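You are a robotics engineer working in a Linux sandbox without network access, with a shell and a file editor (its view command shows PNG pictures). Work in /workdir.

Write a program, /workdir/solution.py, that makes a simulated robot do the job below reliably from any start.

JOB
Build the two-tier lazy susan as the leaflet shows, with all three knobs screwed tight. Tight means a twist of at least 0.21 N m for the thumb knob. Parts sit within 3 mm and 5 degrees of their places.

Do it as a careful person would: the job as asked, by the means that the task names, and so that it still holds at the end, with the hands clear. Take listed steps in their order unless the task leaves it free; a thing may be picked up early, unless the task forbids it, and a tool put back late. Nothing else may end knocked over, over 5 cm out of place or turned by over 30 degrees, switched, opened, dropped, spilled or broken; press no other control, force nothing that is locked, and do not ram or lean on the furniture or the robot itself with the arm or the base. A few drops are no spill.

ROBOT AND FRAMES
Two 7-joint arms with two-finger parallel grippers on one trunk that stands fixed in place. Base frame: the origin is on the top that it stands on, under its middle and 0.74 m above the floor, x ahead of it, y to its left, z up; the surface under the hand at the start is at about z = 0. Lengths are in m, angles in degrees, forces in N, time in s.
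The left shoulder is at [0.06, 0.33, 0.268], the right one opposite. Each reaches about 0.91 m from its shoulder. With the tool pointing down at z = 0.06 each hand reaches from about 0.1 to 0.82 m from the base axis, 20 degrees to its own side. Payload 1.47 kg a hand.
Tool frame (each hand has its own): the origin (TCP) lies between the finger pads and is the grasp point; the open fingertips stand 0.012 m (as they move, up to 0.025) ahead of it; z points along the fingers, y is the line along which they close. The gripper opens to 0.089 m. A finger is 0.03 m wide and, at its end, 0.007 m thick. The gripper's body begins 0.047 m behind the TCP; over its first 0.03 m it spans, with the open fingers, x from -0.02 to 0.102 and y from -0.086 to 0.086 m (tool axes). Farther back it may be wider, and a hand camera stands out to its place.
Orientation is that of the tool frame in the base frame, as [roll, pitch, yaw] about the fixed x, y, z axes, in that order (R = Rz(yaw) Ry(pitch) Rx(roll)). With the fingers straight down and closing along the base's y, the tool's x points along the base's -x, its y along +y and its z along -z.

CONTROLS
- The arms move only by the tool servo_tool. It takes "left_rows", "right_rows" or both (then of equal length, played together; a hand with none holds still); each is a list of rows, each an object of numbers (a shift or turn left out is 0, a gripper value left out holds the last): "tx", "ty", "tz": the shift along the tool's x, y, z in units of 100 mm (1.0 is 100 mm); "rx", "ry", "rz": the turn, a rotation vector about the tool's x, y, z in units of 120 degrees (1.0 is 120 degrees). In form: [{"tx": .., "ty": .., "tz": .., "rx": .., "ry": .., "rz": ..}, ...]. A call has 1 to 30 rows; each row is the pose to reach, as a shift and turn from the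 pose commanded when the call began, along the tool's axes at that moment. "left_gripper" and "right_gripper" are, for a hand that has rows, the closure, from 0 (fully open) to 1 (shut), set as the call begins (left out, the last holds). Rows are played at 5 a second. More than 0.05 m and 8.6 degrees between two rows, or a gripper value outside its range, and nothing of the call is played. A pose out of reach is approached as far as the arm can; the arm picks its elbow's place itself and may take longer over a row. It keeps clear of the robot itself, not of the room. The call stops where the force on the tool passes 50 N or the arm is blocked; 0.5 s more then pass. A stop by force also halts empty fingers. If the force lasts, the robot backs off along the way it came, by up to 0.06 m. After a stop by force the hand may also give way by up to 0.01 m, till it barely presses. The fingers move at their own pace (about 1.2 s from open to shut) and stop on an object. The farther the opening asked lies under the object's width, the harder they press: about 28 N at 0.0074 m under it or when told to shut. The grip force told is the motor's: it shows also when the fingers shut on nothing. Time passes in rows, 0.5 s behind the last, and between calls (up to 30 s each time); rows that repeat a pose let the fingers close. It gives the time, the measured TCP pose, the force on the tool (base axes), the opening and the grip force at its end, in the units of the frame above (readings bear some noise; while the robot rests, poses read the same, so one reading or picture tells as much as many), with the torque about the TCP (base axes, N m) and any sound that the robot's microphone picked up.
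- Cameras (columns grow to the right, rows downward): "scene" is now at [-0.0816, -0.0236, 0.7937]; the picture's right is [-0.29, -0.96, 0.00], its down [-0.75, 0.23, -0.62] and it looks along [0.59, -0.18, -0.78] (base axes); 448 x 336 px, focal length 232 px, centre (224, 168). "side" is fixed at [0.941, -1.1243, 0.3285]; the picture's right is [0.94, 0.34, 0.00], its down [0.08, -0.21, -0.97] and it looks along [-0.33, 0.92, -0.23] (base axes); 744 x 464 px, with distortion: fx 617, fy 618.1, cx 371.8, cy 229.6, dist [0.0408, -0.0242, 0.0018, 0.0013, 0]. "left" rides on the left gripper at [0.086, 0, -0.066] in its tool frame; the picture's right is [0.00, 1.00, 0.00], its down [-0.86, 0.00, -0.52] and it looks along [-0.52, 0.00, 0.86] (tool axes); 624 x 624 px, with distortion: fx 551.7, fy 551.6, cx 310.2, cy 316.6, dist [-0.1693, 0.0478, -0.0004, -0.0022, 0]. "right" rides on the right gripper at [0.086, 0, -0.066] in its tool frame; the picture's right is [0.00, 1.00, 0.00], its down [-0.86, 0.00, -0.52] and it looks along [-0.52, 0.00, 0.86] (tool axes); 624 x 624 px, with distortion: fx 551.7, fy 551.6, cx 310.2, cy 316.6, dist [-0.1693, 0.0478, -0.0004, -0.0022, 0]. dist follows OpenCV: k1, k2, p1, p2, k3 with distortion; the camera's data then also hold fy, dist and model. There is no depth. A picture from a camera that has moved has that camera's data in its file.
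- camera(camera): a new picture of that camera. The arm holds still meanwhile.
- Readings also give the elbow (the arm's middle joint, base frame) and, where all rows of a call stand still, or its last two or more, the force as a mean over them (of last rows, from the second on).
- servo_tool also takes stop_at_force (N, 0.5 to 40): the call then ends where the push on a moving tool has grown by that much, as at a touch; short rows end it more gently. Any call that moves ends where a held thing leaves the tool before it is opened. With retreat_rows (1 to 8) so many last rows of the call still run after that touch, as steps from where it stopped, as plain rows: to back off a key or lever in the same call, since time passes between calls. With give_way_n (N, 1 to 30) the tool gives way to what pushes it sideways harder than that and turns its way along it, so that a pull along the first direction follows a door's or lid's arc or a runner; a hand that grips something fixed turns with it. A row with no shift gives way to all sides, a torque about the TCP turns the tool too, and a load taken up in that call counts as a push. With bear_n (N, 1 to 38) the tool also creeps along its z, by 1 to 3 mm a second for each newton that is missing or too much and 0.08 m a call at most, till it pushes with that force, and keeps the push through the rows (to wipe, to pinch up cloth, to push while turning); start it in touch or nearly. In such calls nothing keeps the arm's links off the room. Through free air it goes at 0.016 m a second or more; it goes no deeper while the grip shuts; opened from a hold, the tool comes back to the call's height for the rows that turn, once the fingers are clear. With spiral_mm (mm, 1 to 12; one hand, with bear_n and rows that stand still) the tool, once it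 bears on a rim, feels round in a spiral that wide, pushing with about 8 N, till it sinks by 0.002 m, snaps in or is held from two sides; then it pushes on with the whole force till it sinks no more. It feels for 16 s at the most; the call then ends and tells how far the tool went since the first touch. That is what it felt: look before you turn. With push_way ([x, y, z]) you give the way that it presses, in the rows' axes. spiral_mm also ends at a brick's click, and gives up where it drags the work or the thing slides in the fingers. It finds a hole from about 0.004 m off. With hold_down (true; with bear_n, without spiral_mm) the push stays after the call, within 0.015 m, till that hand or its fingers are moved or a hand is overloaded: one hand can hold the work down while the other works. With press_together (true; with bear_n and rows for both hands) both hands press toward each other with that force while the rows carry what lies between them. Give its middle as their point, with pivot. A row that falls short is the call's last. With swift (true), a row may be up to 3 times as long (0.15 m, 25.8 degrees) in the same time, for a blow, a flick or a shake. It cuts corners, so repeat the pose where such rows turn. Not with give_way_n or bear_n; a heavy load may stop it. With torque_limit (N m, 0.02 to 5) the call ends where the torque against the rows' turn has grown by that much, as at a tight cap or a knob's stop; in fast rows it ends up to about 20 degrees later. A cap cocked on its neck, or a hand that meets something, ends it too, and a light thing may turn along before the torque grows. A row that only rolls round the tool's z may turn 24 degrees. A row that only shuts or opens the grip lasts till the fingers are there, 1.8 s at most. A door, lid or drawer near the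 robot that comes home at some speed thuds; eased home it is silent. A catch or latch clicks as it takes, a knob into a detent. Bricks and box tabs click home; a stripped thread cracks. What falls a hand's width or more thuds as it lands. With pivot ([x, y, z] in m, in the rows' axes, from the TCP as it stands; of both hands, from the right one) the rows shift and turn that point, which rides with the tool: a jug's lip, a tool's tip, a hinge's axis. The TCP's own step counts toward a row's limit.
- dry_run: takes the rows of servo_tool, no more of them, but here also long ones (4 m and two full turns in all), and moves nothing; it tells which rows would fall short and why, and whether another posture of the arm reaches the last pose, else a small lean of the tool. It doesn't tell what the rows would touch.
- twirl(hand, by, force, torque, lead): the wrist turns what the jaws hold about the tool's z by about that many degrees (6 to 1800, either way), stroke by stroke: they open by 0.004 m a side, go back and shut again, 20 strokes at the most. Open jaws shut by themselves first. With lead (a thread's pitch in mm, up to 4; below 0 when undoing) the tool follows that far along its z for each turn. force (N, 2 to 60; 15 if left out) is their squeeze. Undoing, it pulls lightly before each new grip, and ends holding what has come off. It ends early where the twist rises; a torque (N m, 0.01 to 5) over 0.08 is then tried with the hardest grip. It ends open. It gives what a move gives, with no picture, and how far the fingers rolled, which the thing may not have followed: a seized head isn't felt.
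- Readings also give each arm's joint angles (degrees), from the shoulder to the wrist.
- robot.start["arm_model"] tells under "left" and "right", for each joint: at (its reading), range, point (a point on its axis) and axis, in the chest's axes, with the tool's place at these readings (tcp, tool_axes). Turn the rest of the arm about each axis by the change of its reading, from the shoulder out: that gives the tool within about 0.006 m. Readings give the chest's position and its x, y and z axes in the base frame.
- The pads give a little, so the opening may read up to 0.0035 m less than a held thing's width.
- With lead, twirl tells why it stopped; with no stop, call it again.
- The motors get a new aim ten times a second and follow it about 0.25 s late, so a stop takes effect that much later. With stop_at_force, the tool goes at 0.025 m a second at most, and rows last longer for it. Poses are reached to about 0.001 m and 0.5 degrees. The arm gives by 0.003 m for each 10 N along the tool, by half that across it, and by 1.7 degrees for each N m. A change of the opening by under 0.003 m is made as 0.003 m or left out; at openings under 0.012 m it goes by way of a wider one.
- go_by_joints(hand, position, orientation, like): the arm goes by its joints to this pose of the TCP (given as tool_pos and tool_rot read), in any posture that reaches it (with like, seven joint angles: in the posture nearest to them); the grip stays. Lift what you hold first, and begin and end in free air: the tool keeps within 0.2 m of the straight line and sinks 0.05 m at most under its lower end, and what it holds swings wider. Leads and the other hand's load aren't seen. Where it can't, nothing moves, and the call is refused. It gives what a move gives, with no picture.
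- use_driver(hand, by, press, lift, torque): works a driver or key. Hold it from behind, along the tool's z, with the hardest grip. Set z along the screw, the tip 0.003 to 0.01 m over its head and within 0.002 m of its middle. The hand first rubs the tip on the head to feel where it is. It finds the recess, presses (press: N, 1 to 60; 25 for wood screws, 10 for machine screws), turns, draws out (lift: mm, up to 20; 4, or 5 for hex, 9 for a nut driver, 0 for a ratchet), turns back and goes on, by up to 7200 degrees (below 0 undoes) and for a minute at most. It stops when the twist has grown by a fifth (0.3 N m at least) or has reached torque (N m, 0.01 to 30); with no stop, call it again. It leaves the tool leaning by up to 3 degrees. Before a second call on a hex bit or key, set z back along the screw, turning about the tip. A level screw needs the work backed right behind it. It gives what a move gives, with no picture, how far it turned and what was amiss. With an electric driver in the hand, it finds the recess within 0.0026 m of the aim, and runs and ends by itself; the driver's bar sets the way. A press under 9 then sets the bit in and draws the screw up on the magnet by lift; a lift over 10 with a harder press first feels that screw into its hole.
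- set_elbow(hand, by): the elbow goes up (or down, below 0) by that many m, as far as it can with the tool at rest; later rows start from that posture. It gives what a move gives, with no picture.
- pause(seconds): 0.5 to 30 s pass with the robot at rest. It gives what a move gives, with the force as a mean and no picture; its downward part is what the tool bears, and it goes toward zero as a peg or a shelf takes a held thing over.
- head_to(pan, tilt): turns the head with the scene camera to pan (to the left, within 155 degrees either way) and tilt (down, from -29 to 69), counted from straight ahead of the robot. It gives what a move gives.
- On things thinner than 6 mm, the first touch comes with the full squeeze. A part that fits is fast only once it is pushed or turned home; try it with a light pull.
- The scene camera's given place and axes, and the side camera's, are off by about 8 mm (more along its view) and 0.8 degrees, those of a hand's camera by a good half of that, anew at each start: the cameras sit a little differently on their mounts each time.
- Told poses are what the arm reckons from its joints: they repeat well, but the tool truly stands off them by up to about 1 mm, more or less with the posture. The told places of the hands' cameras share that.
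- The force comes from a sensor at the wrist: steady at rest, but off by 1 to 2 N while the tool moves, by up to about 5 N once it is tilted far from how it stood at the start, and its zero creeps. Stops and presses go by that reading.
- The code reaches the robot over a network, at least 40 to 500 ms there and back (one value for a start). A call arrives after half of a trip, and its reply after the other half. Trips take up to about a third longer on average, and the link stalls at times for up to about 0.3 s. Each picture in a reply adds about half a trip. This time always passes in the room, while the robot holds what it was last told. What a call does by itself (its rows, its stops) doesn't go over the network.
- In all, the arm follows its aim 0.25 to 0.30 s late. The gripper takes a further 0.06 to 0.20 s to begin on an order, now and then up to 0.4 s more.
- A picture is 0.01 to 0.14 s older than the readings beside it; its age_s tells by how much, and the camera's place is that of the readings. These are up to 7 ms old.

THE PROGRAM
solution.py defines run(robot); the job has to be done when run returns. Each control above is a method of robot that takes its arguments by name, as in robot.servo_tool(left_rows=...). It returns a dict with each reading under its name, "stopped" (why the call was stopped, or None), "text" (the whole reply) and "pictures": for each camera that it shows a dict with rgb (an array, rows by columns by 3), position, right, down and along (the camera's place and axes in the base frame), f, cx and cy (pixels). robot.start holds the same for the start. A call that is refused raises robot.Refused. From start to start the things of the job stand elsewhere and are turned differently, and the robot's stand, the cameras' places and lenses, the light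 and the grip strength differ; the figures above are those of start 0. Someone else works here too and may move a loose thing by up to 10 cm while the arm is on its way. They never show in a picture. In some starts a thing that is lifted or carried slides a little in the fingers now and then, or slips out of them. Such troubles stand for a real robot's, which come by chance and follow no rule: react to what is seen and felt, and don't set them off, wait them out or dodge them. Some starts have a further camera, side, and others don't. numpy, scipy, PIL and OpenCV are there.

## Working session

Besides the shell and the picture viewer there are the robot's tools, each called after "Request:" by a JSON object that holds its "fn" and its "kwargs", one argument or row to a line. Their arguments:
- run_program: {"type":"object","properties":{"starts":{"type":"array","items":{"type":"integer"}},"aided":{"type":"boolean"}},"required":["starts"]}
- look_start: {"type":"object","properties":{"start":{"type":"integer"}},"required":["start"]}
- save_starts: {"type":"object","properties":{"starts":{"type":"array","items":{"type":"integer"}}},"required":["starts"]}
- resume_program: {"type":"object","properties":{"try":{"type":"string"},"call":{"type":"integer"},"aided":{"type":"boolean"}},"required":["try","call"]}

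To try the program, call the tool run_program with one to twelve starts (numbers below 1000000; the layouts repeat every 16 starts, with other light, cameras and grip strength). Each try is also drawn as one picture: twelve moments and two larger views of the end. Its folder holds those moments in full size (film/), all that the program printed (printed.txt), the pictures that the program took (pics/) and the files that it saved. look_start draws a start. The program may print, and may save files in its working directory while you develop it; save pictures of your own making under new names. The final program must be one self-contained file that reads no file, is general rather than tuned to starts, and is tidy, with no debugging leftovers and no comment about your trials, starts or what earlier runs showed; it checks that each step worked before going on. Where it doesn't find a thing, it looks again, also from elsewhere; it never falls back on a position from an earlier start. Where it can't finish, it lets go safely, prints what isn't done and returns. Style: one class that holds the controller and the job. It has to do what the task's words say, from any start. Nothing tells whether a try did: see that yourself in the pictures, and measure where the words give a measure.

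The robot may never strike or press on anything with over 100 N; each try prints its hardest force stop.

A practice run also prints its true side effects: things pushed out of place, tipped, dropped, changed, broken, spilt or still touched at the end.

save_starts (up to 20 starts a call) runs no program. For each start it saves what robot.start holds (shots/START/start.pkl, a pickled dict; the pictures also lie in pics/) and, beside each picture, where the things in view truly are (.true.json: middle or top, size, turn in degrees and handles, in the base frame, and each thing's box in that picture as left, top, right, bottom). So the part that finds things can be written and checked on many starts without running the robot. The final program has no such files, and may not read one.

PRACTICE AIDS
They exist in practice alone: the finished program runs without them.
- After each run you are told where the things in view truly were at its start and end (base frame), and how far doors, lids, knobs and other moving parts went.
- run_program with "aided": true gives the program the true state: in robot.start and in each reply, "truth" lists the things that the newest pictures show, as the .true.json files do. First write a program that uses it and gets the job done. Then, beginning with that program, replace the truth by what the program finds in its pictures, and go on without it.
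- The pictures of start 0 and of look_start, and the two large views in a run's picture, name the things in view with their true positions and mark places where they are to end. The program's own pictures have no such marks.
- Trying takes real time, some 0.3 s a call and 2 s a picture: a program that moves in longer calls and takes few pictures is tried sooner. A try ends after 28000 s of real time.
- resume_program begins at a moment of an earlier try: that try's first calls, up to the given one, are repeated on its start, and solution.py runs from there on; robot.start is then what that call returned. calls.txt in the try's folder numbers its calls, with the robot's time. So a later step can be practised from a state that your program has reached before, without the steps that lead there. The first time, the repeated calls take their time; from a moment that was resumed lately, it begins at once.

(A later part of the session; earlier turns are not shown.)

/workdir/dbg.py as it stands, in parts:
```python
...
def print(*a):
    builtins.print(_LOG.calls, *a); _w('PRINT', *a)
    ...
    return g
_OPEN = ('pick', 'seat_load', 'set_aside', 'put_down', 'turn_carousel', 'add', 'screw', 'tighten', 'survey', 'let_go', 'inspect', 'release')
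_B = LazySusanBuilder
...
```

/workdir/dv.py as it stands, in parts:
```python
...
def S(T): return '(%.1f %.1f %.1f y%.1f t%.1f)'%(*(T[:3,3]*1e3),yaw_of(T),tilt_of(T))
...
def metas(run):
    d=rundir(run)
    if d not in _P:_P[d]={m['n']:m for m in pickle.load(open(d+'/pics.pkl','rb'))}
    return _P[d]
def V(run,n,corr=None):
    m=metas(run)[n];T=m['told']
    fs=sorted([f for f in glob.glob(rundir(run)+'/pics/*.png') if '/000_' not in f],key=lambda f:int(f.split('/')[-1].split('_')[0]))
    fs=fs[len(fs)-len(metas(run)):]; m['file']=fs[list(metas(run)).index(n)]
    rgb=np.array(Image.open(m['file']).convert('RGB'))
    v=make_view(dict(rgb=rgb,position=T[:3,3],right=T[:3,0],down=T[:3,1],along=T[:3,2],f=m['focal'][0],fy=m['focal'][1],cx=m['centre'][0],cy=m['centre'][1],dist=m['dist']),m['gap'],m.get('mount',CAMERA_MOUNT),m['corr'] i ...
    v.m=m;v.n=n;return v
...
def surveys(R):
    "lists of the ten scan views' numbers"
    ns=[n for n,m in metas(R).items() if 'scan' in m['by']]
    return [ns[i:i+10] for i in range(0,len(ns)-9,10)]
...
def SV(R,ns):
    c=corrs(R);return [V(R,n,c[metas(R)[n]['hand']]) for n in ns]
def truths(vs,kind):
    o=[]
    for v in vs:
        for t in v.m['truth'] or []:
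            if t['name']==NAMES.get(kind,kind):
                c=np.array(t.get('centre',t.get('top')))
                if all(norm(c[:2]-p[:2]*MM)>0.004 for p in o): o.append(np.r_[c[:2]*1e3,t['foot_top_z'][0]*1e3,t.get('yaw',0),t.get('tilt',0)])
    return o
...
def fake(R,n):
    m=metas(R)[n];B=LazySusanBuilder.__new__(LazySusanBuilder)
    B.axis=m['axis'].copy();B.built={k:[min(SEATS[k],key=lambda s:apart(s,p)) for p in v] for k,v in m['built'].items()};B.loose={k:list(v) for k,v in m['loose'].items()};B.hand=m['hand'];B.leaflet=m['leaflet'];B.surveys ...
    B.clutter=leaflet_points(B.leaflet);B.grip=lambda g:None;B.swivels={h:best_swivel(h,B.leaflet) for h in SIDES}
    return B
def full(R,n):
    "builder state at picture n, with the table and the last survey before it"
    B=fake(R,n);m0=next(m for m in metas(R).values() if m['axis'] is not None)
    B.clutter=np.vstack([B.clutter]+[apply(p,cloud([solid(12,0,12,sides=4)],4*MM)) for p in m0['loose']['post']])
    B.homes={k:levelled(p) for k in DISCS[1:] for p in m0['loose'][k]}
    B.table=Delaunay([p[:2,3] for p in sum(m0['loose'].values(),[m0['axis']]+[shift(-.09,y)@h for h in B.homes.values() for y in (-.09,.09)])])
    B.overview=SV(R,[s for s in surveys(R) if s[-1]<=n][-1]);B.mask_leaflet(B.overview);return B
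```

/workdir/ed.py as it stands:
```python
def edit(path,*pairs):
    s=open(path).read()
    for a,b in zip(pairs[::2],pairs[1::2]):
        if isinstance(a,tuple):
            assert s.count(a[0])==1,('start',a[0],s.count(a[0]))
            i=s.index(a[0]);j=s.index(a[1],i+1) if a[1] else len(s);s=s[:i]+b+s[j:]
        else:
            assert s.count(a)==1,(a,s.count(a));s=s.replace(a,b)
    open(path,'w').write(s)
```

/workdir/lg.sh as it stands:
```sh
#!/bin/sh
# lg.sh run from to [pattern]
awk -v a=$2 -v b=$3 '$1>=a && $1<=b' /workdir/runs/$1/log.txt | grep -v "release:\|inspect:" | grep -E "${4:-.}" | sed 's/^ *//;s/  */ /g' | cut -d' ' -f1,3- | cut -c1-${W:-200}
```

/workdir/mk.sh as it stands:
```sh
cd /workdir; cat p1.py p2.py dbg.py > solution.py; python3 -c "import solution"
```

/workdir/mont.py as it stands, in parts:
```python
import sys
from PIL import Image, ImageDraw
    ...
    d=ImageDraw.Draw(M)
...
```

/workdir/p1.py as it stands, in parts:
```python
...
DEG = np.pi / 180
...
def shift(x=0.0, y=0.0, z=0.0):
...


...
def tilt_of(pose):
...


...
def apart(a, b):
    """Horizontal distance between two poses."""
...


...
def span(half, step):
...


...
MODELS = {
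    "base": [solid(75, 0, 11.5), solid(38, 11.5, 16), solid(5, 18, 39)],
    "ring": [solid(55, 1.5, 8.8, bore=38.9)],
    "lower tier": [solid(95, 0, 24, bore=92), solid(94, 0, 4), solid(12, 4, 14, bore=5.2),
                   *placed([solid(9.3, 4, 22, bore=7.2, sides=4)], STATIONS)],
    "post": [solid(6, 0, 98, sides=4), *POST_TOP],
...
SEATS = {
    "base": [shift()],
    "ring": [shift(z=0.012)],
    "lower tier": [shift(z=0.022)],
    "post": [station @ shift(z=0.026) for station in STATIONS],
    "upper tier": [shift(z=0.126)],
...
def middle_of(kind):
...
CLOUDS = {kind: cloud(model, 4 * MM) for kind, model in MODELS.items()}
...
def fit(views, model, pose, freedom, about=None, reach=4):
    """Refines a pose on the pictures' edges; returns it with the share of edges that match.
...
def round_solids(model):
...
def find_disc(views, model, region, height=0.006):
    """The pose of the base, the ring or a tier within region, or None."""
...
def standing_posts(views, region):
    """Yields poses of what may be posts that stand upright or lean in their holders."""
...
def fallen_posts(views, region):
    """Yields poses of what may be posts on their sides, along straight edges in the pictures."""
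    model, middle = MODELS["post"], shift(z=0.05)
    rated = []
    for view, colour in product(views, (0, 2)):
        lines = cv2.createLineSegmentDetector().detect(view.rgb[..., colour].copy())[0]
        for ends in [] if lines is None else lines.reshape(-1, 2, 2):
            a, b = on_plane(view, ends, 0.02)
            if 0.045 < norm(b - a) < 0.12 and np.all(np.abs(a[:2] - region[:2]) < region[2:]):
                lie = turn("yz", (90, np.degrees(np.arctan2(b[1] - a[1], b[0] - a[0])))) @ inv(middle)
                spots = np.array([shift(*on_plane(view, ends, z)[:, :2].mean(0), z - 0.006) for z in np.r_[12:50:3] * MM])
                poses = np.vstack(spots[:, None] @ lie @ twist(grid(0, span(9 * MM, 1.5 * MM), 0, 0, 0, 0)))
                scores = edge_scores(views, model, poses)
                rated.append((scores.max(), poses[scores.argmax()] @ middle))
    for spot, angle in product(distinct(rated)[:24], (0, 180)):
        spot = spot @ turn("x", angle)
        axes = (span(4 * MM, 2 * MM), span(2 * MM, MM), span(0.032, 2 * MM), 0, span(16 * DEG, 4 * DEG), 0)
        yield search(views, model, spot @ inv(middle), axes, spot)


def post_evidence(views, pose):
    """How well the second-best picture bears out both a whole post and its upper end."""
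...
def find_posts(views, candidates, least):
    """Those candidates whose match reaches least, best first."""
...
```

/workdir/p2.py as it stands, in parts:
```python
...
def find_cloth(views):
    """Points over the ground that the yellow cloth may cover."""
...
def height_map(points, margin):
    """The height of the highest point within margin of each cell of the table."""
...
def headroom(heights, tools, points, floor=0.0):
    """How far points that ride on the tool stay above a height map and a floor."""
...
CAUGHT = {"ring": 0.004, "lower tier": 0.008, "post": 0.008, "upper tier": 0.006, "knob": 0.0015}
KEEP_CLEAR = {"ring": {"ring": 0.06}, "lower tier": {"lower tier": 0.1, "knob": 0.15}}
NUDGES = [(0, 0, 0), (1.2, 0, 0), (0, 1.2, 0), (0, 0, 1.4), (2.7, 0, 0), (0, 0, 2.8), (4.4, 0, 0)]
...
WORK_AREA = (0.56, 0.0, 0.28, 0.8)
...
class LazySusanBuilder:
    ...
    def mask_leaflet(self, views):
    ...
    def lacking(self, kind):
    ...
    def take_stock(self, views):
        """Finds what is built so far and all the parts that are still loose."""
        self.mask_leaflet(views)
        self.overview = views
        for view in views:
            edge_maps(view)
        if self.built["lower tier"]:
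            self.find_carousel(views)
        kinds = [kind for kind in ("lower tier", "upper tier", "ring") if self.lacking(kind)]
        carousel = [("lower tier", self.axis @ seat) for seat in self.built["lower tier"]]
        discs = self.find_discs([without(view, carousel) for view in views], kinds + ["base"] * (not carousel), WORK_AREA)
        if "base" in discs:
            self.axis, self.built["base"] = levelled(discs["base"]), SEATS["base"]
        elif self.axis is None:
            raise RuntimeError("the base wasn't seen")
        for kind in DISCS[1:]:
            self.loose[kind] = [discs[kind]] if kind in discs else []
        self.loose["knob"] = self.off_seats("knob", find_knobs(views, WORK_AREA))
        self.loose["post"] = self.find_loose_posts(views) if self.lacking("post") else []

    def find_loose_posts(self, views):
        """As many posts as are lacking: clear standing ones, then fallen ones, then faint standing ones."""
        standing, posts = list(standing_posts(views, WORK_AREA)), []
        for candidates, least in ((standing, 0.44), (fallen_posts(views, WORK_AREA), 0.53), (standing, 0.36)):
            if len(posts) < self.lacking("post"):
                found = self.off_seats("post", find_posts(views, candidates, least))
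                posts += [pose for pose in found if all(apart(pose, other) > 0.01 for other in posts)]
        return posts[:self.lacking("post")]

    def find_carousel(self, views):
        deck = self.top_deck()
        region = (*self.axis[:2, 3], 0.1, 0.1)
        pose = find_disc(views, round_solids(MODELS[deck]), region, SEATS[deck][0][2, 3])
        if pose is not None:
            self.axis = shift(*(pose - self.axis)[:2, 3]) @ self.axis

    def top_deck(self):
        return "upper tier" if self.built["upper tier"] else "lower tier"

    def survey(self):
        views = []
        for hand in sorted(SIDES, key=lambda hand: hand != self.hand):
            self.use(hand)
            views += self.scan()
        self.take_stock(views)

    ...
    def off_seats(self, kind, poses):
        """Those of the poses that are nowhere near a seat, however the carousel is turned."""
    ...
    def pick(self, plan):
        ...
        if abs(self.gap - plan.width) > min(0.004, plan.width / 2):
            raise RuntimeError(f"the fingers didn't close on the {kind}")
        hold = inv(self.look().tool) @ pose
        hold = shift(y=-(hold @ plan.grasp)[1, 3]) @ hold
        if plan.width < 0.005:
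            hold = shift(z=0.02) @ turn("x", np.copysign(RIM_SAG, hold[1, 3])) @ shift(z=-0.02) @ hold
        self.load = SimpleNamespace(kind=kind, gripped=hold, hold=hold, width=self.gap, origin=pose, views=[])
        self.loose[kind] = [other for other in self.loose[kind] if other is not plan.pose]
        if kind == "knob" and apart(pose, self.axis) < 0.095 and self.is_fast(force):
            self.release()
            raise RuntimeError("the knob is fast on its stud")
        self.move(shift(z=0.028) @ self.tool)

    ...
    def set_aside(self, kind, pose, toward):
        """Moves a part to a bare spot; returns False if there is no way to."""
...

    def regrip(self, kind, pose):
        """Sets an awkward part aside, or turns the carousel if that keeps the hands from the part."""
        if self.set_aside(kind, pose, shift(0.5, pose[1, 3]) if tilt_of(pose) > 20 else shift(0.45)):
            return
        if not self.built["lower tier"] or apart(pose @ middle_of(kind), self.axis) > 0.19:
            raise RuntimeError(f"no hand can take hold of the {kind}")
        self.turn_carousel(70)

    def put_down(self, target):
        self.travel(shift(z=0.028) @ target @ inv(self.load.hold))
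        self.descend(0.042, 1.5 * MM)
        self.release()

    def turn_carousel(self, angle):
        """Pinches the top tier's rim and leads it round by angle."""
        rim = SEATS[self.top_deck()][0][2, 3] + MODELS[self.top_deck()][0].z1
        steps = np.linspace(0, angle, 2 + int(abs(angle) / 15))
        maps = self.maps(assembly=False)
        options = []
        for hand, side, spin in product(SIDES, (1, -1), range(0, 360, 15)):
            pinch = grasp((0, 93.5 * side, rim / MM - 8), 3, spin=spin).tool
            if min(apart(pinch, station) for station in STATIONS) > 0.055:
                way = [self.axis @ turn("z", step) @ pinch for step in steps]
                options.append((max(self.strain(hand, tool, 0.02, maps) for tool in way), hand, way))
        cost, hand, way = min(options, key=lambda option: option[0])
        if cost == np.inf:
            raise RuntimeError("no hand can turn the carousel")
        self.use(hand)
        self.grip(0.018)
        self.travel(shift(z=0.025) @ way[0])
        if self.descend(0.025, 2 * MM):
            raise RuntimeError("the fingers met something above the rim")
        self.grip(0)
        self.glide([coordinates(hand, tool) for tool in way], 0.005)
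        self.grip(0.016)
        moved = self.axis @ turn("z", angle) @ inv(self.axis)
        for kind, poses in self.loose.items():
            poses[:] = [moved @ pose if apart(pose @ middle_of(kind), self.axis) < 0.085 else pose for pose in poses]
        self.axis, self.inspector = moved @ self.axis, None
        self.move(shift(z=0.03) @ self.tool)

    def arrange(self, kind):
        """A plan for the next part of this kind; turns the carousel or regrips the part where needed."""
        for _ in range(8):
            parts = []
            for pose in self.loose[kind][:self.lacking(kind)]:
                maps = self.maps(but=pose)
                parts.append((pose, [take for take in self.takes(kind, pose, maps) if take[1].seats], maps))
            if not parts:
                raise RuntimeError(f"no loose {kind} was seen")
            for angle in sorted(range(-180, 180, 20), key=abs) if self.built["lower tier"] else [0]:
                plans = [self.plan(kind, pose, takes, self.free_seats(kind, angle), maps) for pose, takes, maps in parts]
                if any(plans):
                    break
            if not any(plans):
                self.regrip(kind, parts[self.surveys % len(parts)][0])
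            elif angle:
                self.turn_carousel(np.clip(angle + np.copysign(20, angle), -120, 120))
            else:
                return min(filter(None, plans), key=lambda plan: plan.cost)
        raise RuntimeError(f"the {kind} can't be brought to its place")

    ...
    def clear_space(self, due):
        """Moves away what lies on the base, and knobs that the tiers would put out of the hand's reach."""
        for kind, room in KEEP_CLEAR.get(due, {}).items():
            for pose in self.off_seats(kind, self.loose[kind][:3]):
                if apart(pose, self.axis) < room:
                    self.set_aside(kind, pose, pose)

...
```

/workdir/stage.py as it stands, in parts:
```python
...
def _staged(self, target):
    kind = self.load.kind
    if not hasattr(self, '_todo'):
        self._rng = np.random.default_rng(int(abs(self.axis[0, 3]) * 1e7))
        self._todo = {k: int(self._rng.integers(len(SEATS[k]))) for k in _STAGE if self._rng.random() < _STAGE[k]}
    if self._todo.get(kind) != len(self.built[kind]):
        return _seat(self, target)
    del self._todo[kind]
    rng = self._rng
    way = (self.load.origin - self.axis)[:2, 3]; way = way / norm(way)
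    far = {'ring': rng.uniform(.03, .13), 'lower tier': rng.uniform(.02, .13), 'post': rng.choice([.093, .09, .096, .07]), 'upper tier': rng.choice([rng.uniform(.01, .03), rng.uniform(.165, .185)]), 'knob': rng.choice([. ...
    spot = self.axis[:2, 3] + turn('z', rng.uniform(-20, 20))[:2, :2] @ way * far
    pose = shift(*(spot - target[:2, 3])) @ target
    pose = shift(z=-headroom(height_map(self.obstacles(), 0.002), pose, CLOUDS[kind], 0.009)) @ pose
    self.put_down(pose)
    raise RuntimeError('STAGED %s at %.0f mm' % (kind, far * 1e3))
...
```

Request:
{"fn": "run_program", "kwargs": {
  "starts": [64,65,66,67,68,70],
  "aided": true
}}

```text
start 64: the program ran to its end; ended at 1908 s after 809 calls; force stops 0; side effects: none; picture: runs/020_start64/film.png
truly, at the start (base frame, m): lazy susan base middle [0.538, -0.164, 0.021], turned 109.0 degrees; ball ring middle [0.66, 0.025, 0.014], turned 90.0 degrees; lower tier middle [0.464, -0.532, 0.021], turned -66.0 degrees; square post middle [0.683, -0.347, 0.066], turned 91.0 degrees; square post middle [0.688, -0.412, 0.066], turned 91.0 degrees; square post middle [0.689, -0.477, 0.066], turned 91.0 degrees; upper tier middle [0.484, 0.203, 0.017], turned -91.0 degrees; thumb knob middle [0.66, 0.177, 0.024], turned 6.0 degrees; thumb knob middle [0.717, 0.217, 0.024], turned -18.0 degrees; thumb knob middle [0.488, 0.007, 0.024], turned 93.0 degrees; lazy susan leaflet middle [0.256, -0.152, 0.133], turned 83.0 degrees; upper tier board middle [0.575, 0.11, 0.005], turned 90.0 degrees; lower tier board middle [0.579, -0.458, 0.011], turned 91.0 degrees; small yellow t-shirt middle [0.352, 0.411, 0.032], its own corners (two of the hem, then the upper outer ends) [[0.431,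 0.415, 0.001], [0.359, 0.407, 0.001], [0.303, 0.509, 0.001], [0.407, 0.334, 0.001]], the middle of its top edge [0.268, 0.434, 0.005], 21% lying open
truly, at the end (base frame, m): lazy susan base middle [0.538, -0.164, 0.021], turned 109.0 degrees; ball ring middle [0.537, -0.163, 0.017], turned 75.0 degrees; lower tier middle [0.538, -0.164, 0.034], turned -15.0 degrees; square post middle [0.474, -0.181, 0.083], turned 102.0 degrees; square post middle [0.555, -0.1, 0.083], turned 72.0 degrees; square post middle [0.584, -0.211, 0.083], turned 133.0 degrees; upper tier middle [0.537, -0.164, 0.134], turned -135.0 degrees; thumb knob middle [0.584, -0.211, 0.145], turned -48.0 degrees; thumb knob middle [0.555, -0.1, 0.145], turned -66.0 degrees; thumb knob middle [0.474, -0.181, 0.145], turned -18.0 degrees; lower tier board middle [0.579, -0.458, 0.011], turned 91.0 degrees; small yellow t-shirt middle [0.352, 0.411, 0.032], its own corners (two of the hem, then the upper outer ends) [[0.431, 0.415, 0.001], [0.359, 0.407, 0.001], [0.303, 0.509, 0.001], [0.407, 0.334, 0.001]], the middle of its top edge [0.268, 0.434, 0.005], 21% lying open
118 Setback: STAGED lower tier at 84 mm
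216 Setback: STAGED post at 96 mm
389 Setback: STAGED upper tier at 167 mm
473 Setback: STAGED knob at 30 mm
809 The lazy susan is built.

start 65: the program ran to its end; ended at 2231 s after 890 calls; force stops 0; side effects: none; picture: runs/020_start65/film.png
truly, at the start (base frame, m): lazy susan base middle [0.521, 0.246, 0.021], turned -25.0 degrees; ball ring middle [0.66, 0.425, 0.014], turned 90.0 degrees; lower tier middle [0.546, 0.012, 0.021], turned 169.0 degrees; square post middle [0.677, 0.031, 0.066], turned 89.0 degrees; square post middle [0.681, -0.034, 0.066], turned 89.0 degrees; square post middle [0.68, -0.099, 0.066], turned 89.0 degrees; upper tier middle [0.473, 0.552, 0.017], turned -91.0 degrees; thumb knob middle [0.703, 0.527, 0.024], turned -18.0 degrees; thumb knob middle [0.612, 0.65, 0.024], turned -14.0 degrees; thumb knob middle [0.689, 0.328, 0.015], turned -23.0 degrees; lazy susan leaflet middle [0.264, 0.109, 0.133], turned 100.0 degrees; lower tier board middle [0.571, -0.078, 0.011], turned 89.0 degrees; upper tier board middle [0.575, 0.51, 0.005], turned 90.0 degrees
truly, at the end (base frame, m): lazy susan base middle [0.521, 0.246, 0.021], turned -25.0 degrees; ball ring middle [0.521, 0.245, 0.017], turned 109.0 degrees; lower tier middle [0.521, 0.246, 0.034], turned 162.0 degrees; square post middle [0.586, 0.26, 0.083], turned -168.0 degrees; square post middle [0.501, 0.183, 0.083], turned 162.0 degrees; square post middle [0.519, 0.285, 0.032], turned -46.0 degrees; upper tier middle [0.473, 0.552, 0.017], turned -91.0 degrees; thumb knob middle [0.703, 0.527, 0.024], turned -18.0 degrees; thumb knob middle [0.612, 0.65, 0.024], turned -14.0 degrees; thumb knob middle [0.689, 0.328, 0.015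], turned -23.0 degrees; upper tier board middle [0.575, 0.51, 0.005], turned 90.0 degrees
72 Setback: the ring isn't where it was
151 Setback: STAGED lower tier at 51 mm
304 Setback: STAGED post at 90 mm
395 Setback: the post can't be brought to its place
486 Setback: the post can't be brought to its place
577 Setback: the post can't be brought to its place
668 Setback: the post can't be brought to its place
706 Setback: the post isn't where it was
797 Setback: the post can't be brought to its place
886 Setback: the post can't be brought to its place
890 Not done: fit each post; fit each upper tier; fit each knob; tighten knob 1; tighten knob 2; tighten knob 3; check the knobs

start 66: the program ran to its end; ended at 1531 s after 670 calls; force stops 0; side effects: none; picture: runs/020_start66/film.png
truly, at the start (base frame, m): lazy susan base middle [0.53, -0.067, 0.021], turned -8.0 degrees; ball ring middle [0.67, 0.141, 0.014], turned 96.0 degrees; lower tier middle [0.547, -0.409, 0.021], turned 175.0 degrees; square post middle [0.715, -0.236, 0.066], turned 89.0 degrees; square post middle [0.719, -0.301, 0.066], turned 89.0 degrees; square post middle [0.717, -0.366, 0.066], turned 89.0 degrees; upper tier middle [0.529, 0.255, 0.017], turned 61.0 degrees; thumb knob middle [0.687, 0.263, 0.024], turned -84.0 degrees; thumb knob middle [0.694, 0.361, 0.024], turned 12.0 degrees; thumb knob middle [0.558, 0.077, 0.024], turned 164.0 degrees; small yellow t-shirt middle [0.352, 0.511, 0.032], its own corners (two of the hem, then the upper outer ends) [[0.431, 0.515, 0.001], [0.359, 0.507, 0.001], [0.303, 0.609, 0.001], [0.407, 0.434, 0.001]], the middle of its top edge [0.268, 0.534, 0.005], 21% lying open
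truly, at the end (base frame, m): lazy susan base middle [0.53, -0.067, 0.021], turned -8.0 degrees; ball ring middle [0.53, -0.067, 0.017], turned 77.0 degrees; lower tier middle [0.53, -0.067, 0.034], turned -168.0 degrees; square post middle [0.467, -0.047, 0.084], turned 160.0 degrees; square post middle [0.544, -0.132, 0.083], turned 100.0 degrees; square post middle [0.579, -0.023, 0.083], turned 130.0 degrees; upper tier middle [0.531, -0.067, 0.134], turned -48.0 degrees; thumb knob middle [0.58, -0.023, 0.145], turned -135.0 degrees; thumb knob middle [0.467, -0.047, 0.146], turned -54.0 degrees; thumb knob middle [0.545, -0.132, 0.145], turned 130.0 degrees; small yellow t-shirt middle [0.352, 0.511, 0.032], its own corners (two of the hem, then the upper outer ends) [[0.431, 0.515, 0.001], [0.359, 0.507, 0.001], [0.303, 0.609, 0.001], [0.407, 0.434, 0.001]], the middle of its top edge [0.268, 0.534, 0.005], 21% lying open; lower tier board middle [0.607, -0.343, 0.011], turned 89.0 degrees; upper tier board middle [0.577, 0.217, 0.005], turned 96.0 degrees
253 Setback: STAGED upper tier at 175 mm
363 Setback: STAGED knob at 30 mm
670 The lazy susan is built.

start 67: the program ran to its end; ended at 2267 s after 946 calls; force stops 0; side effects: none; picture: runs/020_start67/film.png
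truly, at the start (base frame, m): lazy susan base middle [0.478, -0.058, 0.021], turned -89.0 degrees; ball ring middle [0.61, 0.175, 0.014], turned 90.0 degrees; lower tier middle [0.501, -0.387, 0.021], turned 156.0 degrees; square post middle [0.664, -0.216, 0.066], turned 86.0 degrees; square post middle [0.664, -0.281, 0.066], turned 86.0 degrees; square post middle [0.66, -0.346, 0.066], turned 86.0 degrees; upper tier middle [0.482, 0.303, 0.017], turned 55.0 degrees; thumb knob middle [0.64, 0.295, 0.024], turned -90.0 degrees; thumb knob middle [0.662, 0.393, 0.024], turned 149.0 degrees; thumb knob middle [0.627, 0.009, 0.015], turned 112.0 degrees; upper tier board middle [0.525, 0.26, 0.005], turned 90.0 degrees; lazy susan leaflet middle [0.22, -0.074, 0.133], turned 93.0 degrees
truly, at the end (base frame, m): lazy susan base middle [0.478, -0.058, 0.021], turned -89.0 degrees; ball ring middle [0.477, -0.058, 0.017], turned 124.0 degrees; lower tier middle [0.478, -0.058, 0.034], turned 179.0 degrees; square post middle [0.421, -0.024, 0.083], turned 149.0 degrees; square post middle [0.477, -0.124, 0.083], turned 179.0 degrees; square post middle [0.536, -0.027, 0.083], turned 119.0 degrees; upper tier middle [0.485, -0.035, 0.148], turned 59.0 degrees; thumb knob middle [0.64, 0.295, 0.024], turned -90.0 degrees; thumb knob middle [0.662, 0.393, 0.024], turned 149.0 degrees; thumb knob middle [0.627, 0.009, 0.015], turned 112.0 degrees; lower tier board middle [0.551, -0.319, 0.011], turned 86.0 degrees; small yellow t-shirt middle [0.302, 0.561, 0.032], its own corners (two of the hem, then the upper outer ends) [[0.381, 0.565, 0.001], [0.309, 0.557, 0.001], [0.253, 0.659, 0.001], [0.357, 0.484, 0.001]], the middle of its top edge [0.218, 0.584, 0.005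], 21% lying open; upper tier board middle [0.525, 0.26, 0.005], turned 90.0 degrees
127 Setback: a move was cut short: stopped in row 6 (left hand): the held thing left the tool; the commanded pose is now the measured one
223 Setback: a move was cut short: stopped in row 9 (right hand): the held thing left the tool; the commanded pose is now the measured one
279 Setback: STAGED lower tier at 37 mm
341 Setback: a move was cut short: stopped in row 5 (right hand): the held thing left the tool; the commanded pose is now the measured one
455 Setback: STAGED post at 96 mm
540 Setback: a move was cut short: stopped in row 4 (left hand): the held thing left the tool; the commanded pose is now the measured one
573 Setback: no hand can take hold of the post
604 Setback: no hand can take hold of the post
711 Setback: STAGED upper tier at 26 mm
742 Setback: the lower tier isn't where it was
773 Setback: the lower tier isn't where it was
808 Setback: the lower tier isn't where it was
841 Setback: the lower tier isn't where it was
874 Setback: the lower tier isn't where it was
909 Setback: the lower tier isn't where it was
942 Setback: the lower tier isn't where it was
946 Not done: fit each upper tier; fit each knob; tighten knob 1; tighten knob 2; tighten knob 3; check the knobs

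start 68: the program ran to its end; ended at 1611 s after 739 calls; force stops 0; side effects: lazy knob3 on the floor; picture: runs/020_start68/film.png
truly, at the start (base frame, m): lazy susan base middle [0.552, -0.053, 0.021], turned -68.0 degrees; ball ring middle [0.624, 0.19, 0.014], turned 94.0 degrees; lower tier middle [0.517, -0.391, 0.021], turned -169.0 degrees; square post middle [0.624, -0.22, 0.066], turned 97.0 degrees; square post middle [0.636, -0.284, 0.066], turned 97.0 degrees; square post middle [0.643, -0.349, 0.066], turned 97.0 degrees; upper tier middle [0.487, 0.309, 0.017], turned 59.0 degrees; thumb knob middle [0.645, 0.312, 0.024], turned -86.0 degrees; thumb knob middle [0.636, 0.376, 0.024], turned -86.0 degrees; thumb knob middle [0.621, 0.083, 0.015], turned 171.0 degrees; upper tier board middle [0.533, 0.269, 0.005], turned 94.0 degrees; lazy susan leaflet middle [0.225, -0.054, 0.133], turned 94.0 degrees
truly, at the end (base frame, m): lazy susan base middle [0.552, -0.053, 0.021], turned -68.0 degrees; ball ring middle [0.552, -0.054, 0.017], turned 63.0 degrees; lower tier middle [0.552, -0.054, 0.034], turned -83.0 degrees; square post middle [0.526, -0.114, 0.083], turned 157.0 degrees; square post middle [0.513, -0.001, 0.083], turned 127.0 degrees; square post middle [0.618, -0.046, 0.083], turned 97.0 degrees; upper tier middle [0.552, -0.053, 0.134], turned 37.0 degrees; thumb knob middle [0.513, -0.001, 0.151], turned -123.0 degrees; thumb knob middle [0.526, -0.114, 0.151], turned -121.0 degrees; thumb knob middle [1.598, 1.342, -0.703], turned 120.0 degrees; lower tier board middle [0.532, -0.341, 0.011], turned 97.0 degrees; small yellow t-shirt middle [0.302, 0.561, 0.032], its own corners (two of the hem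, then the upper outer ends) [[0.381, 0.565, 0.001], [0.309, 0.557, 0.001], [0.253, 0.659, 0.001], [0.357, 0.484, 0.001]], the middle of its top edge [0.218, 0.584, 0.005], 21% lying open; upper tier board middle [0.533, 0.269, 0.005], turned 94.0 degrees
83 Setback: STAGED ring at 92 mm
156 Setback: STAGED lower tier at 62 mm
340 Setback: STAGED upper tier at 13 mm
439 Setback: the knob isn't where it was
523 Setback: STAGED knob at 100 mm
556 Setback: no loose knob was seen
587 Setback: no loose knob was seen
620 Setback: no loose knob was seen
653 Setback: no loose knob was seen
686 Setback: no loose knob was seen
735 Setback: the knob is fast on its stud
739 Not done: fit each knob; tighten knob 1; tighten knob 2; tighten knob 3; check the knobs

start 70: the program ran to its end; ended at 1682 s after 784 calls; force stops 0; side effects: none; picture: runs/020_start70/film.png
truly, at the start (base frame, m): lazy susan base middle [0.567, 0.082, 0.021], turned -76.0 degrees; ball ring middle [0.624, 0.285, 0.014], turned 90.0 degrees; lower tier middle [0.516, -0.234, 0.021], turned 109.0 degrees; square post middle [0.667, -0.108, 0.066], turned 89.0 degrees; square post middle [0.67, -0.173, 0.066], turned 89.0 degrees; square post middle [0.668, -0.238, 0.066], turned 89.0 degrees; upper tier middle [0.495, 0.412, 0.017], turned 55.0 degrees; thumb knob middle [0.653, 0.405, 0.024], turned -90.0 degrees; thumb knob middle [0.679, 0.47, 0.024], turned 1.0 degrees; thumb knob middle [0.424, 0.246, 0.024], turned -172.0 degrees; lower tier board middle [0.559, -0.215, 0.011], turned 89.0 degrees; lazy susan leaflet middle [0.216, -0.003, 0.133], turned 72.0 degrees; upper tier board middle [0.538, 0.37, 0.005], turned 90.0 degrees; wire grid middle [0.448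, -0.21, -0.169], turned 90.0 degrees; wire grid middle [0.411, -0.21, -0.169], turned 90.0 degrees; wire grid middle [0.374, -0.21, -0.169], turned 90.0 degrees
truly, at the end (base frame, m): lazy susan base middle [0.567, 0.082, 0.021], turned -76.0 degrees; ball ring middle [0.567, 0.083, 0.017], turned 75.0 degrees; lower tier middle [0.567, 0.082, 0.034], turned 167.0 degrees; square post middle [0.552, 0.017, 0.083], turned 167.0 degrees; square post middle [0.519, 0.126, 0.083], turned 137.0 degrees; square post middle [0.63, 0.101, 0.083], turned 18.0 degrees; upper tier middle [0.567, 0.081, 0.134], turned -73.0 degrees; thumb knob middle [0.552, 0.017, 0.151], turned -118.0 degrees; thumb knob middle [0.519, 0.127, 0.151], turned -42.0 degrees; thumb knob middle [0.225, 0.3, 0.012], turned 13.0 degrees; upper tier board middle [0.538, 0.37, 0.005], turned 90.0 degrees; small yellow t-shirt middle [0.302, 0.661, 0.032], its own corners (two of the hem, then the upper outer ends) [[0.381, 0.665, 0.001], [0.309, 0.657, 0.001], [0.253, 0.759, 0.001], [0.357, 0.584, 0.001]], the middle of its top edge [0.218, 0.684, 0.005], 21% lying open; lower tier board middle [0.559, -0.215, 0.011], turned 88.0 degrees
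107 Setback: the lower tier isn't where it was
193 Setback: STAGED post at 90 mm
293 Setback: no loose post was seen
408 Setback: STAGED upper tier at 178 mm
526 Setback: no loose knob was seen
586 Setback: STAGED knob at 100 mm
617 Setback: no loose knob was seen
648 Setback: no loose knob was seen
683 Setback: no loose knob was seen
714 Setback: no loose knob was seen
747 Setback: no loose knob was seen
780 Setback: no loose knob was seen
784 Not done: fit each knob; tighten knob 1; tighten knob 2; tighten knob 3; check the knobs
```

```bash
cd /workdir
cat > sv.py <<'E'
# surveys of a run: what was found against the truth
from dv import *
import sys
R=sys.argv[1];M=metas(R)
for s in surveys(R)[1:]:
    if len(sys.argv)>3 and not int(sys.argv[3])<=s[-1]<=int(sys.argv[4]): continue
    nx=[m for n,m in M.items() if n>s[-1]]
    if not nx: continue
    for k in sys.argv[2].split(','):
        print(s[-1],k,'found',*[S(p) for p in nx[0]['loose'][k]],'| true',*[t.round().astype(int).tolist() for t in truths([SimpleNamespace(m=M[n]) for n in s],k)])
E
python3 sv.py 020_start70 post 190 330; python3 sv.py 020_start70 knob 400 560; python3 sv.py 020_start67 post 450 640;  python3 sv.py 020_start67 "upper tier" 700 810; python3 sv.py 020_start65 post 300 430; python3 sv.py 020_start68 knob 330 470;  python3 sv.py 020_start68 knob 690 730; for s in 64 65 67 68; do W=330 ./lg.sh 020_start$s 100 330 "pick:.*lower tier"; done
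```

```text
219 post found (665.5 -107.3 9.8 y-2.1 t0.0) (668.6 -172.5 9.1 y0.7 t0.0) | true [667, -108, 9, 89, 0] [670, -173, 9, 89, 0] [622, 50, 26, -41, 90]
319 post found (588.8 2.7 41.0 y-105.0 t93.6) | true [552, 18, 26, 168, 0] [518, 127, 26, 138, 0] [621, 50, 26, -101, 90]
434 knob found (653.4 405.0 9.7 y0.0 t0.0) (679.1 470.5 9.2 y0.0 t0.0) | true [653, 405, 9, -90, 0] [679, 470, 9, 1, 0] [425, 250, 6, -173, 14]
552 knob found (424.7 244.9 10.9 y0.0 t0.0) | true [552, 17, 136, -117, 0] [518, 127, 136, -41, 0] [424, 246, 9, -172, 0]
481 post found (664.6 -216.1 9.4 y-3.3 t0.0) (514.5 -101.6 31.2 y25.1 t73.6) | true [664, -216, 9, 86, 0] [558, -67, 26, -179, 74] [536, -26, 26, 119, 0]
568 post found (395.6 518.4 6.2 y60.7 t4.4) | true [422, -23, 26, 149, 0] [559, -59, 26, -173, 73] [536, -27, 26, 118, 0]
599 post found (373.3 589.0 5.2 y45.4 t11.0) | true [422, -23, 26, 149, 0] [559, -59, 26, -173, 73] [536, -27, 26, 118, 0]
632 post found (515.0 -92.0 30.7 y18.4 t73.5) | true [422, -23, 26, 149, 0] [559, -59, 26, -173, 73] [536, -27, 26, 118, 0]
737 upper tier found | true [485, -35, 140, 59, 0]
768 upper tier found | true [485, -35, 140, 59, 0]
801 upper tier found | true [485, -35, 140, 59, 0]
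330 post found (594.9 199.5 32.3 y-146.3 t89.9) | true [522, 180, 26, 90, 0] [464, 279, 26, 60, 0] [561, 246, 26, -143, 90]
421 post found (439.1 270.3 32.7 y-124.9 t89.9) | true [504, 309, 26, -74, 0] [585, 230, 26, -104, 0] [483, 237, 26, 51, 90]
366 knob found (644.4 312.2 9.9 y0.0 t0.0) (635.0 376.4 8.9 y0.0 t0.0) (620.4 83.5 -1.6 y0.0 t0.0) | true [645, 312, 9, -86, 0] [636, 376, 9, -86, 0] [621, 83, 0, 171, 0]
465 knob found (560.9 365.8 8.5 y0.0 t0.0) (619.8 83.5 -1.0 y0.0 t0.0) | true [512, -1, 136, -123, 0] [562, 365, 9, -85, 0] [621, 83, 0, 171, 0]
712 knob found (489.0 -0.1 151.8 y-0.5 t74.2) | true [512, -1, 136, -124, 0] [525, -114, 136, -121, 0] [1598, 1342, -718, 120, 180]
100 pick: Plan[0.3 right lower tier at (464.2 -534.2 9.8 y24.2 t1.5) tool (465.0 -534.3 40.2 y-5.8 t178.5) -> (538.2 -164.7 22.3 y90.0 t0.0) tool (538.2 -164.7 52.7 y60.0 t180.0)]
144 pick: Plan[1.8 right lower tier at (523.4 -247.8 26.9 y-35.6 t10.4) tool (522.4 -253.2 56.8 y68.9 t169.6) -> (540.0 -450.0 9.0 y-120.0 t0.0) tool (540.0 -450.0 39.4 y-15.0 t180.0)]
167 pick: Plan[0.2 right lower tier at (539.9 -450.4 9.9 y-119.8 t0.2) tool (539.9 -450.6 40.3 y-14.8 t179.8) -> (538.3 -164.7 22.2 y-45.0 t0.0) tool (538.3 -164.7 52.6 y60.0 t180.0)]
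133 pick: Plan[0.7 left lower tier at (546.1 11.5 10.7 y19.6 t0.5) tool (545.8 11.5 41.1 y-25.5 t179.5) -> (521.1 245.7 21.3 y-45.0 t0.0) tool (521.1 245.7 51.7 y-90.0 t180.0)]
177 pick: Plan[1.7 right lower tier at (525.4 197.0 28.3 y-35.9 t17.3) tool (527.5 188.2 57.4 y97.5 t162.7) -> (546.0 11.8 10.2 y-85.4 t0.0) tool (546.0 11.8 40.6 y49.6 t180.0)]
202 pick: Plan[0.2 left lower tier at (546.8 11.7 10.8 y-85.4 t0.3) tool (547.0 11.8 41.2 y-40.4 t179.7) -> (521.0 245.6 21.3 y-90.0 t0.0) tool (521.0 245.6 51.7 y-45.0 t180.0)]
211 pick: Plan[0.1 right lower tier at (502.1 -388.9 9.1 y5.9 t0.6) tool (501.9 -388.6 39.5 y-9.1 t179.4) -> (479.0 -58.5 20.9 y60.0 t0.0) tool (479.0 -58.5 51.3 y45.0 t180.0)]
263 pick: Plan[0.1 right lower tier at (502.6 -388.3 9.6 y4.1 t0.9) tool (502.2 -388.0 40.1 y-10.9 t179.1) -> (478.8 -58.5 20.8 y45.0 t0.0) tool (478.8 -58.5 51.2 y30.0 t180.0)]
305 pick: Plan[1.9 right lower tier at (483.8 -93.8 33.2 y43.3 t14.1) tool (484.0 -101.2 62.7 y89.1 t165.9) -> (480.0 -300.0 9.0 y-45.0 t0.0) tool (480.0 -300.0 39.4 y-0.0 t180.0)]
328 pick: Plan[0.0 right lower tier at (480.4 -299.7 10.1 y-45.0 t0.1) tool (480.4 -299.7 40.5 y-0.0 t179.9) -> (478.9 -58.6 21.0 y-15.0 t0.0) tool (478.9 -58.6 51.4 y30.0 t180.0)]
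140 pick: Plan[0.4 right lower tier at (517.1 -391.6 10.0 y41.3 t0.2) tool (517.0 -391.7 40.4 y-3.7 t179.8) -> (551.8 -53.7 22.3 y135.0 t0.0) tool (551.8 -53.7 52.7 y90.0 t180.0)]
182 pick: Plan[1.7 right lower tier at (546.7 -114.1 29.1 y21.3 t11.6) tool (546.2 -120.2 58.9 y81.7 t168.4) -> (510.0 -330.0 9.0 y-60.0 t0.0) tool (510.0 -330.0 39.4 y-0.0 t180.0)]
205 pick: Plan[0.3 right lower tier at (509.0 -329.9 11.0 y-60.2 t0.5) tool (508.9 -329.7 41.5 y-0.2 t179.5) -> (551.9 -53.5 22.2 y15.0 t0.0) tool (551.9 -53.5 52.6 y75.0 t180.0)]
```

```bash
cd /workdir; cat > t51.py <<'E'
# surveys with a fallen post: candidates' scores
from dv import *
import sys
from multiprocessing import Pool
cv2.setNumThreads(1)
def one(a):
    R,s,t=a;vs=SV(R,s);B=fake(R,s[-1]);B.mask_leaflet(vs);out=[];mid=shift(z=.06)
    for st in fallen_posts(vs,WORK_AREA):
        p,q=fit(vs,MODELS['post'],st,(2,2,3,1.5,1.5,8),st@mid,reach=3);e=1.2*post_evidence(vs,p);m=p@middle_of('post')
        out.append((min(q,e),q,e,norm(m[:2,3]*1e3-t[:2]),tilt_of(p)))
    out.sort(reverse=True);f=lambda o:'q%.2f e%.2f d%.0f t%.0f'%o[1:]
    return '%s %d true%s near: %s | false: %s'%(R,s[-1],t.round().astype(int).tolist(),'; '.join(map(f,[o for o in out if o[3]<30][:2])),'; '.join(map(f,[o for o in out if o[3]>=30][:1])))
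J=[]
for f in sorted(glob.glob('runs/01[6-9]*/pics.pkl')+glob.glob('runs/02*/pics.pkl')):
    R=f.split('/')[1];M=metas(R);k=0
    for s in surveys(R):
        T=[t for t in truths([SimpleNamespace(m=M[n]) for n in s],'post') if t[4]>40 and t[2]>-5]
        if T and k<4: J.append((R,s,T[0]));k+=1
if __name__=='__main__':
    with Pool(maxtasksperchild=1) as p: print('\n'.join(p.map(one,J,1)))
E
export OMP_NUM_THREADS=1 OPENBLAS_NUM_THREADS=1; time timeout 570 python3 t51.py
```

```text
real	9m30.078s
user	2m35.598s
sys	2m18.500s
```

```bash
cd /workdir; free -m | head -2; ps -u $(id -u) -o pid,rss,args | grep python | grep -v grep | cut -c1-160; sed -i "s/R=f.split('\/')\[1\];M=metas(R);k=0/R=f.split('\/')[1];import dv;dv._P.clear();M=metas(R);k=0/; s/print('\\\\n'.join(p.map(one,J,1)))/[print(x,flush=True) for x in p.imap(one,J)]/" t51.py; tail -3 t51.py
```

```text
               total        used        free      shared  buff/cache   available
Mem:            3984         318        3735          13         110        3666
        if T and k<4: J.append((R,s,T[0]));k+=1
if __name__=='__main__':
    with Pool(maxtasksperchild=1) as p: [print(x,flush=True) for x in p.imap(one,J)]
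```

```bash
cd /workdir; export OMP_NUM_THREADS=1 OPENBLAS_NUM_THREADS=1; time timeout 570 python3 t51.py
```

```text
016_start11 160 true[591, -340, 9, 108, 90] near: q0.72 e0.79 d1 t90; q0.62 e0.45 d14 t90 | false: q0.43 e0.43 d754 t90
018_start38 182 true[522, -36, 0, 71, 90] near: q0.71 e0.77 d1 t90; q0.60 e0.40 d15 t90 | false: q0.46 e0.47 d651 t106
018_start38 252 true[522, -36, 0, 71, 90] near: q0.67 e0.77 d1 t90; q0.58 e0.39 d14 t90 | false: q0.48 e0.43 d650 t102
018_start38 287 true[522, -36, 0, 71, 90] near: q0.72 e0.76 d1 t90; q0.69 e0.76 d0 t93 | false: q0.46 e0.41 d388 t90
018_start38 318 true[522, -36, 0, 71, 90] near: q0.71 e0.73 d1 t90; q0.57 e0.39 d15 t86 | false: q0.44 e0.47 d761 t102
019_start61 199 true[596, -114, 0, -148, 90] near: q0.69 e0.68 d1 t90; q0.60 e0.19 d15 t90 | false: q0.56 e0.45 d358 t106
020_start64 242 true[632, -279, 0, -117, 90] near: q0.69 e0.72 d1 t90; q0.68 e0.70 d1 t90 | false: q0.42 e0.40 d658 t94
020_start65 330 true[561, 246, 26, -143, 90] near: q0.69 e0.79 d1 t90; q0.69 e0.79 d1 t90 | false: q0.40 e0.41 d146 t90
020_start65 421 true[483, 237, 26, 51, 90] near: q0.67 e0.67 d2 t90; q0.66 e0.66 d2 t90 | false: q0.44 e0.35 d307 t98
020_start65 512 true[556, 267, 26, -110, 90] near: q0.69 e0.73 d0 t90; q0.66 e0.71 d1 t93 | false: q0.43 e0.40 d387 t74
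020_start65 603 true[494, 217, 26, 86, 90] near: q0.72 e0.64 d1 t90; q0.73 e0.64 d1 t90 | false: q0.43 e0.40 d677 t90
020_start67 481 true[558, -67, 26, -179, 74] near: q0.60 e0.65 d1 t74; q0.56 e0.21 d15 t106 | false: q0.42 e0.46 d707 t106
020_start67 568 true[559, -59, 26, -173, 73] near: q0.60 e0.56 d1 t73; q0.56 e0.28 d13 t106 | false: q0.45 e0.46 d689 t94
020_start67 599 true[559, -59, 26, -173, 73] near: q0.41 e0.20 d13 t98; q0.43 e0.15 d3 t82 | false: q0.46 e0.48 d466 t102
020_start67 632 true[559, -59, 26, -173, 73] near: q0.61 e0.67 d1 t73; q0.58 e0.29 d14 t106 | false: q0.42 e0.52 d592 t98
020_start70 219 true[622, 50, 26, -41, 90] near: q0.61 e0.48 d0 t94; q0.55 e0.41 d15 t90 | false: q0.40 e0.38 d410 t90
020_start70 319 true[621, 50, 26, -101, 90] near: q0.64 e0.60 d1 t94; q0.65 e0.51 d1 t90 | false: q0.43 e0.44 d605 t82
real	2m25.371s
user	4m5.915s
sys	0m13.625s
```

```bash
cd /workdir; python3 - <<'E'
from ed import edit
edit('p1.py','0, span(16 * DEG, 4 * DEG), 0)','0, span(28 * DEG, 4 * DEG), 0)')
edit('p2.py',
('    def find_loose_posts(','    def top_deck('),
'''    def find_loose_posts(self, views):
        """As many posts as are lacking, clear ones before faint ones; the folds of the cloth don't count."""
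        standing, posts = list(standing_posts(views, WORK_AREA)), []
        clutter = height_map(self.clutter, 0.004)
        for candidates, least in ((standing, 0.44), (fallen_posts(views, WORK_AREA), 0.53),
                                  (standing, 0.36), (fallen_posts(views, WORK_AREA), 0.46)):
            if len(posts) < self.lacking("post"):
                posts += [pose for pose in self.off_seats("post", find_posts(views, candidates, least))
                          if all(apart(pose, other) > 0.01 for other in posts)
                          and headroom(clutter, pose, CLOUDS["post"]) > -0.04]
        return posts[:self.lacking("post")]

    def find_carousel(self, views):
        """Follows a shift of the assembly; returns an upper tier that lies askew on the posts, if there is one."""
        deck = self.top_deck()
        region = (*self.axis[:2, 3], 0.1, 0.1)
        if deck == "lower tier" and not self.lacking("post"):
            perched = find_disc(views, MODELS["upper tier"], region, 0.136)
            if perched is not None:
                return perched
        pose = find_disc(views, round_solids(MODELS[deck]), region, SEATS[deck][0][2, 3])
        if pose is not None:
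            self.axis = shift(*(pose - self.axis)[:2, 3]) @ self.axis

''')
E
python3 - <<'E'
import os;os.chdir('/workdir')
from ed import edit
edit('p2.py',
('    def find_carousel(','    def top_deck('),
'''    def find_carousel(self, views):
        """Follows a shift of the assembly, unless it is hidden under an upper tier that lies askew on the posts."""
        deck = self.top_deck()
        region = (*self.axis[:2, 3], 0.1, 0.1)
        if deck == "lower tier" and not self.loose["upper tier"]:
            perched = find_disc(views, MODELS["upper tier"], region, 0.136)
            if perched is not None:
                self.loose["upper tier"] = [perched]
                return
        pose = find_disc(views, round_solids(MODELS[deck]), region, SEATS[deck][0][2, 3])
        if pose is not None:
            self.axis = shift(*(pose - self.axis)[:2, 3]) @ self.axis

''',
'''        if self.built["lower tier"]:
            self.find_carousel(views)
''','',
'''        self.loose["knob"] = self.off_seats("knob", find''','''        if carousel:
            self.find_carousel(views)
        self.loose["knob"] = self.off_seats("knob", find''',
'"knob": 0.15}}','"knob": 0.15}, "upper tier": {"upper tier": 0.1}}',
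'"""Moves away what lies on the base, and knobs','"""Moves away a disc that covers its own support, and knobs',
('    def regrip(','    def put_down('),
'''    def regrip(self, kind, pose):
        """Sets an awkward part aside. If fitted posts are in the way, takes one out or turns the carousel."""
        if self.set_aside(kind, pose, shift(0.5, pose[1, 3]) if tilt_of(pose) > 20 else shift(0.45)):
            return
        if kind == "post" and self.built[kind] and self.rides(kind, pose):
            fitted = self.axis @ self.built[kind].pop()
            self.loose[kind].append(fitted)
            self.set_aside(kind, fitted, shift(0.6, np.copysign(0.4, fitted[1, 3])))
        elif self.built["lower tier"] and apart(pose @ middle_of(kind), self.axis) < 0.19:
            self.turn_carousel(70)
        else:
            raise RuntimeError(f"no hand can take hold of the {kind}")

    def rides(self, kind, pose):
        """Whether a loose part lies on the carousel."""
        return apart(pose @ middle_of(kind), self.axis) < 0.093

''',
'if apart(pose @ middle_of(kind), self.axis) < 0.085 else pose','if self.rides(kind, pose) else pose',
'if kind == "knob" and apart(pose, self.axis) < 0.095 and self.is_fast','if kind == "knob" and self.rides(kind, pose) and self.is_fast',
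'''            parts = []
            for pose in self.loose[kind][:self.lacking(kind)]:
''','''            poses, parts = self.loose[kind][:self.lacking(kind)], []
            for pose in [pose for pose in poses if self.rides(kind, pose)] or poses:
''',
'''"""A plan for the next part of this kind; turns the carousel or regrips the part where needed."""''',
'''"""A plan for the next part of a kind, one on the carousel first; turns or regrips where needed."""''')
edit('dbg.py',"'set_aside', ","'set_aside', 'regrip', ")
E
cat > t52.py <<'E'
from dv import *
import sys
for a in sys.argv[1:]:
    R,n=a.split(':');n=int(n);B=full(R,n);B.clutter=np.vstack([B.clutter,find_cloth([V(R,k) for k in list(metas(R))[:4]])]);t=time.time();B.take_stock(B.overview)
    print(a,S(B.axis),{k:[S(p) for p in v] for k,v in B.loose.items() if v and k!='knob'},len(B.loose['knob']),'%.0fs'%(time.time()-t),flush=True)
E
export OMP_NUM_THREADS=1 OPENBLAS_NUM_THREADS=1; sh mk.sh; timeout 560 python3 t52.py 020_start67:568 020_start67:599 020_start67:737 020_start67:768 020_start70:219
```

```text
020_start67:568 (479.0 -59.7 -0.1 y28.7 t0.0) {'post': ['(515.4 -91.4 31.8 y26.9 t73.5)'], 'upper tier': ['(481.8 302.9 9.3 y25.0 t1.9)']} 3 43s
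020_start67:599 (479.0 -59.4 0.2 y28.6 t0.0) {'upper tier': ['(481.9 302.9 9.7 y24.9 t1.1)']} 3 85s
020_start67:737 (478.0 -58.5 0.6 y28.4 t0.0) {'upper tier': ['(486.6 -36.1 141.2 y28.4 t1.4)']} 3 41s
020_start67:768 (478.0 -58.5 0.6 y28.4 t0.0) {'upper tier': ['(485.9 -35.9 140.6 y29.1 t0.6)']} 3 45s
020_start70:219 (567.5 80.6 -0.2 y15.2 t0.0) {'post': ['(665.5 -107.3 9.8 y-2.1 t0.0)', '(668.6 -172.5 9.1 y0.7 t0.0)', '(590.6 3.4 42.8 y-53.9 t93.9)'], 'upper tier': ['(495.7 411.9 10.1 y25.4 t0.2)']} 3 56s
```

```bash
cd /workdir; export OMP_NUM_THREADS=1 OPENBLAS_NUM_THREADS=1; sed -i 's/        for x in bad\[:14\]: print(.*/        for x in bad[:14]: print("  ",x[0],*x[2:5],x[5][-70:],x[6][:16],flush=True)/' t44.py; timeout 575 python3 t44.py 6 post "upper tier"
```

```text
post 3 of 96
   019_start36 3 (612.4 -288.5 15.0 y97.1 t90.0) d186 pickr seat turn turn turn turn turn turn turn turn the post can't b
   019_start36 4 (668.1 -279.3 15.0 y108.4 t90.0) d199 pickr seat pickr seat no hand can take
   019_start51 5 (546.5 -150.0 6.7 y-166.0 t84.0) d107 pickr seat turn turn turn turn turn turn turn turn the post can't b
upper tier 0 of 96
```

```bash
cd /workdir; sed -i "s/rng.choice(\[.088, .1, .03\])/rng.choice([.088, .088, .03])/; s/rng.choice(\[.093, .09, .096, .07\])/rng.choice([.088, .09, .096])/; s/_STAGE = {.*/_STAGE = {'ring': .8, 'lower tier': .2, 'post': .9, 'upper tier': .8, 'knob': .7}/" stage.py; cp p1.py p1_021.py; cp p2.py p2_021.py; cat p1.py p2.py dbg.py stage.py > solution.py; python3 -c "import solution"
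```

```text
(no output)
```

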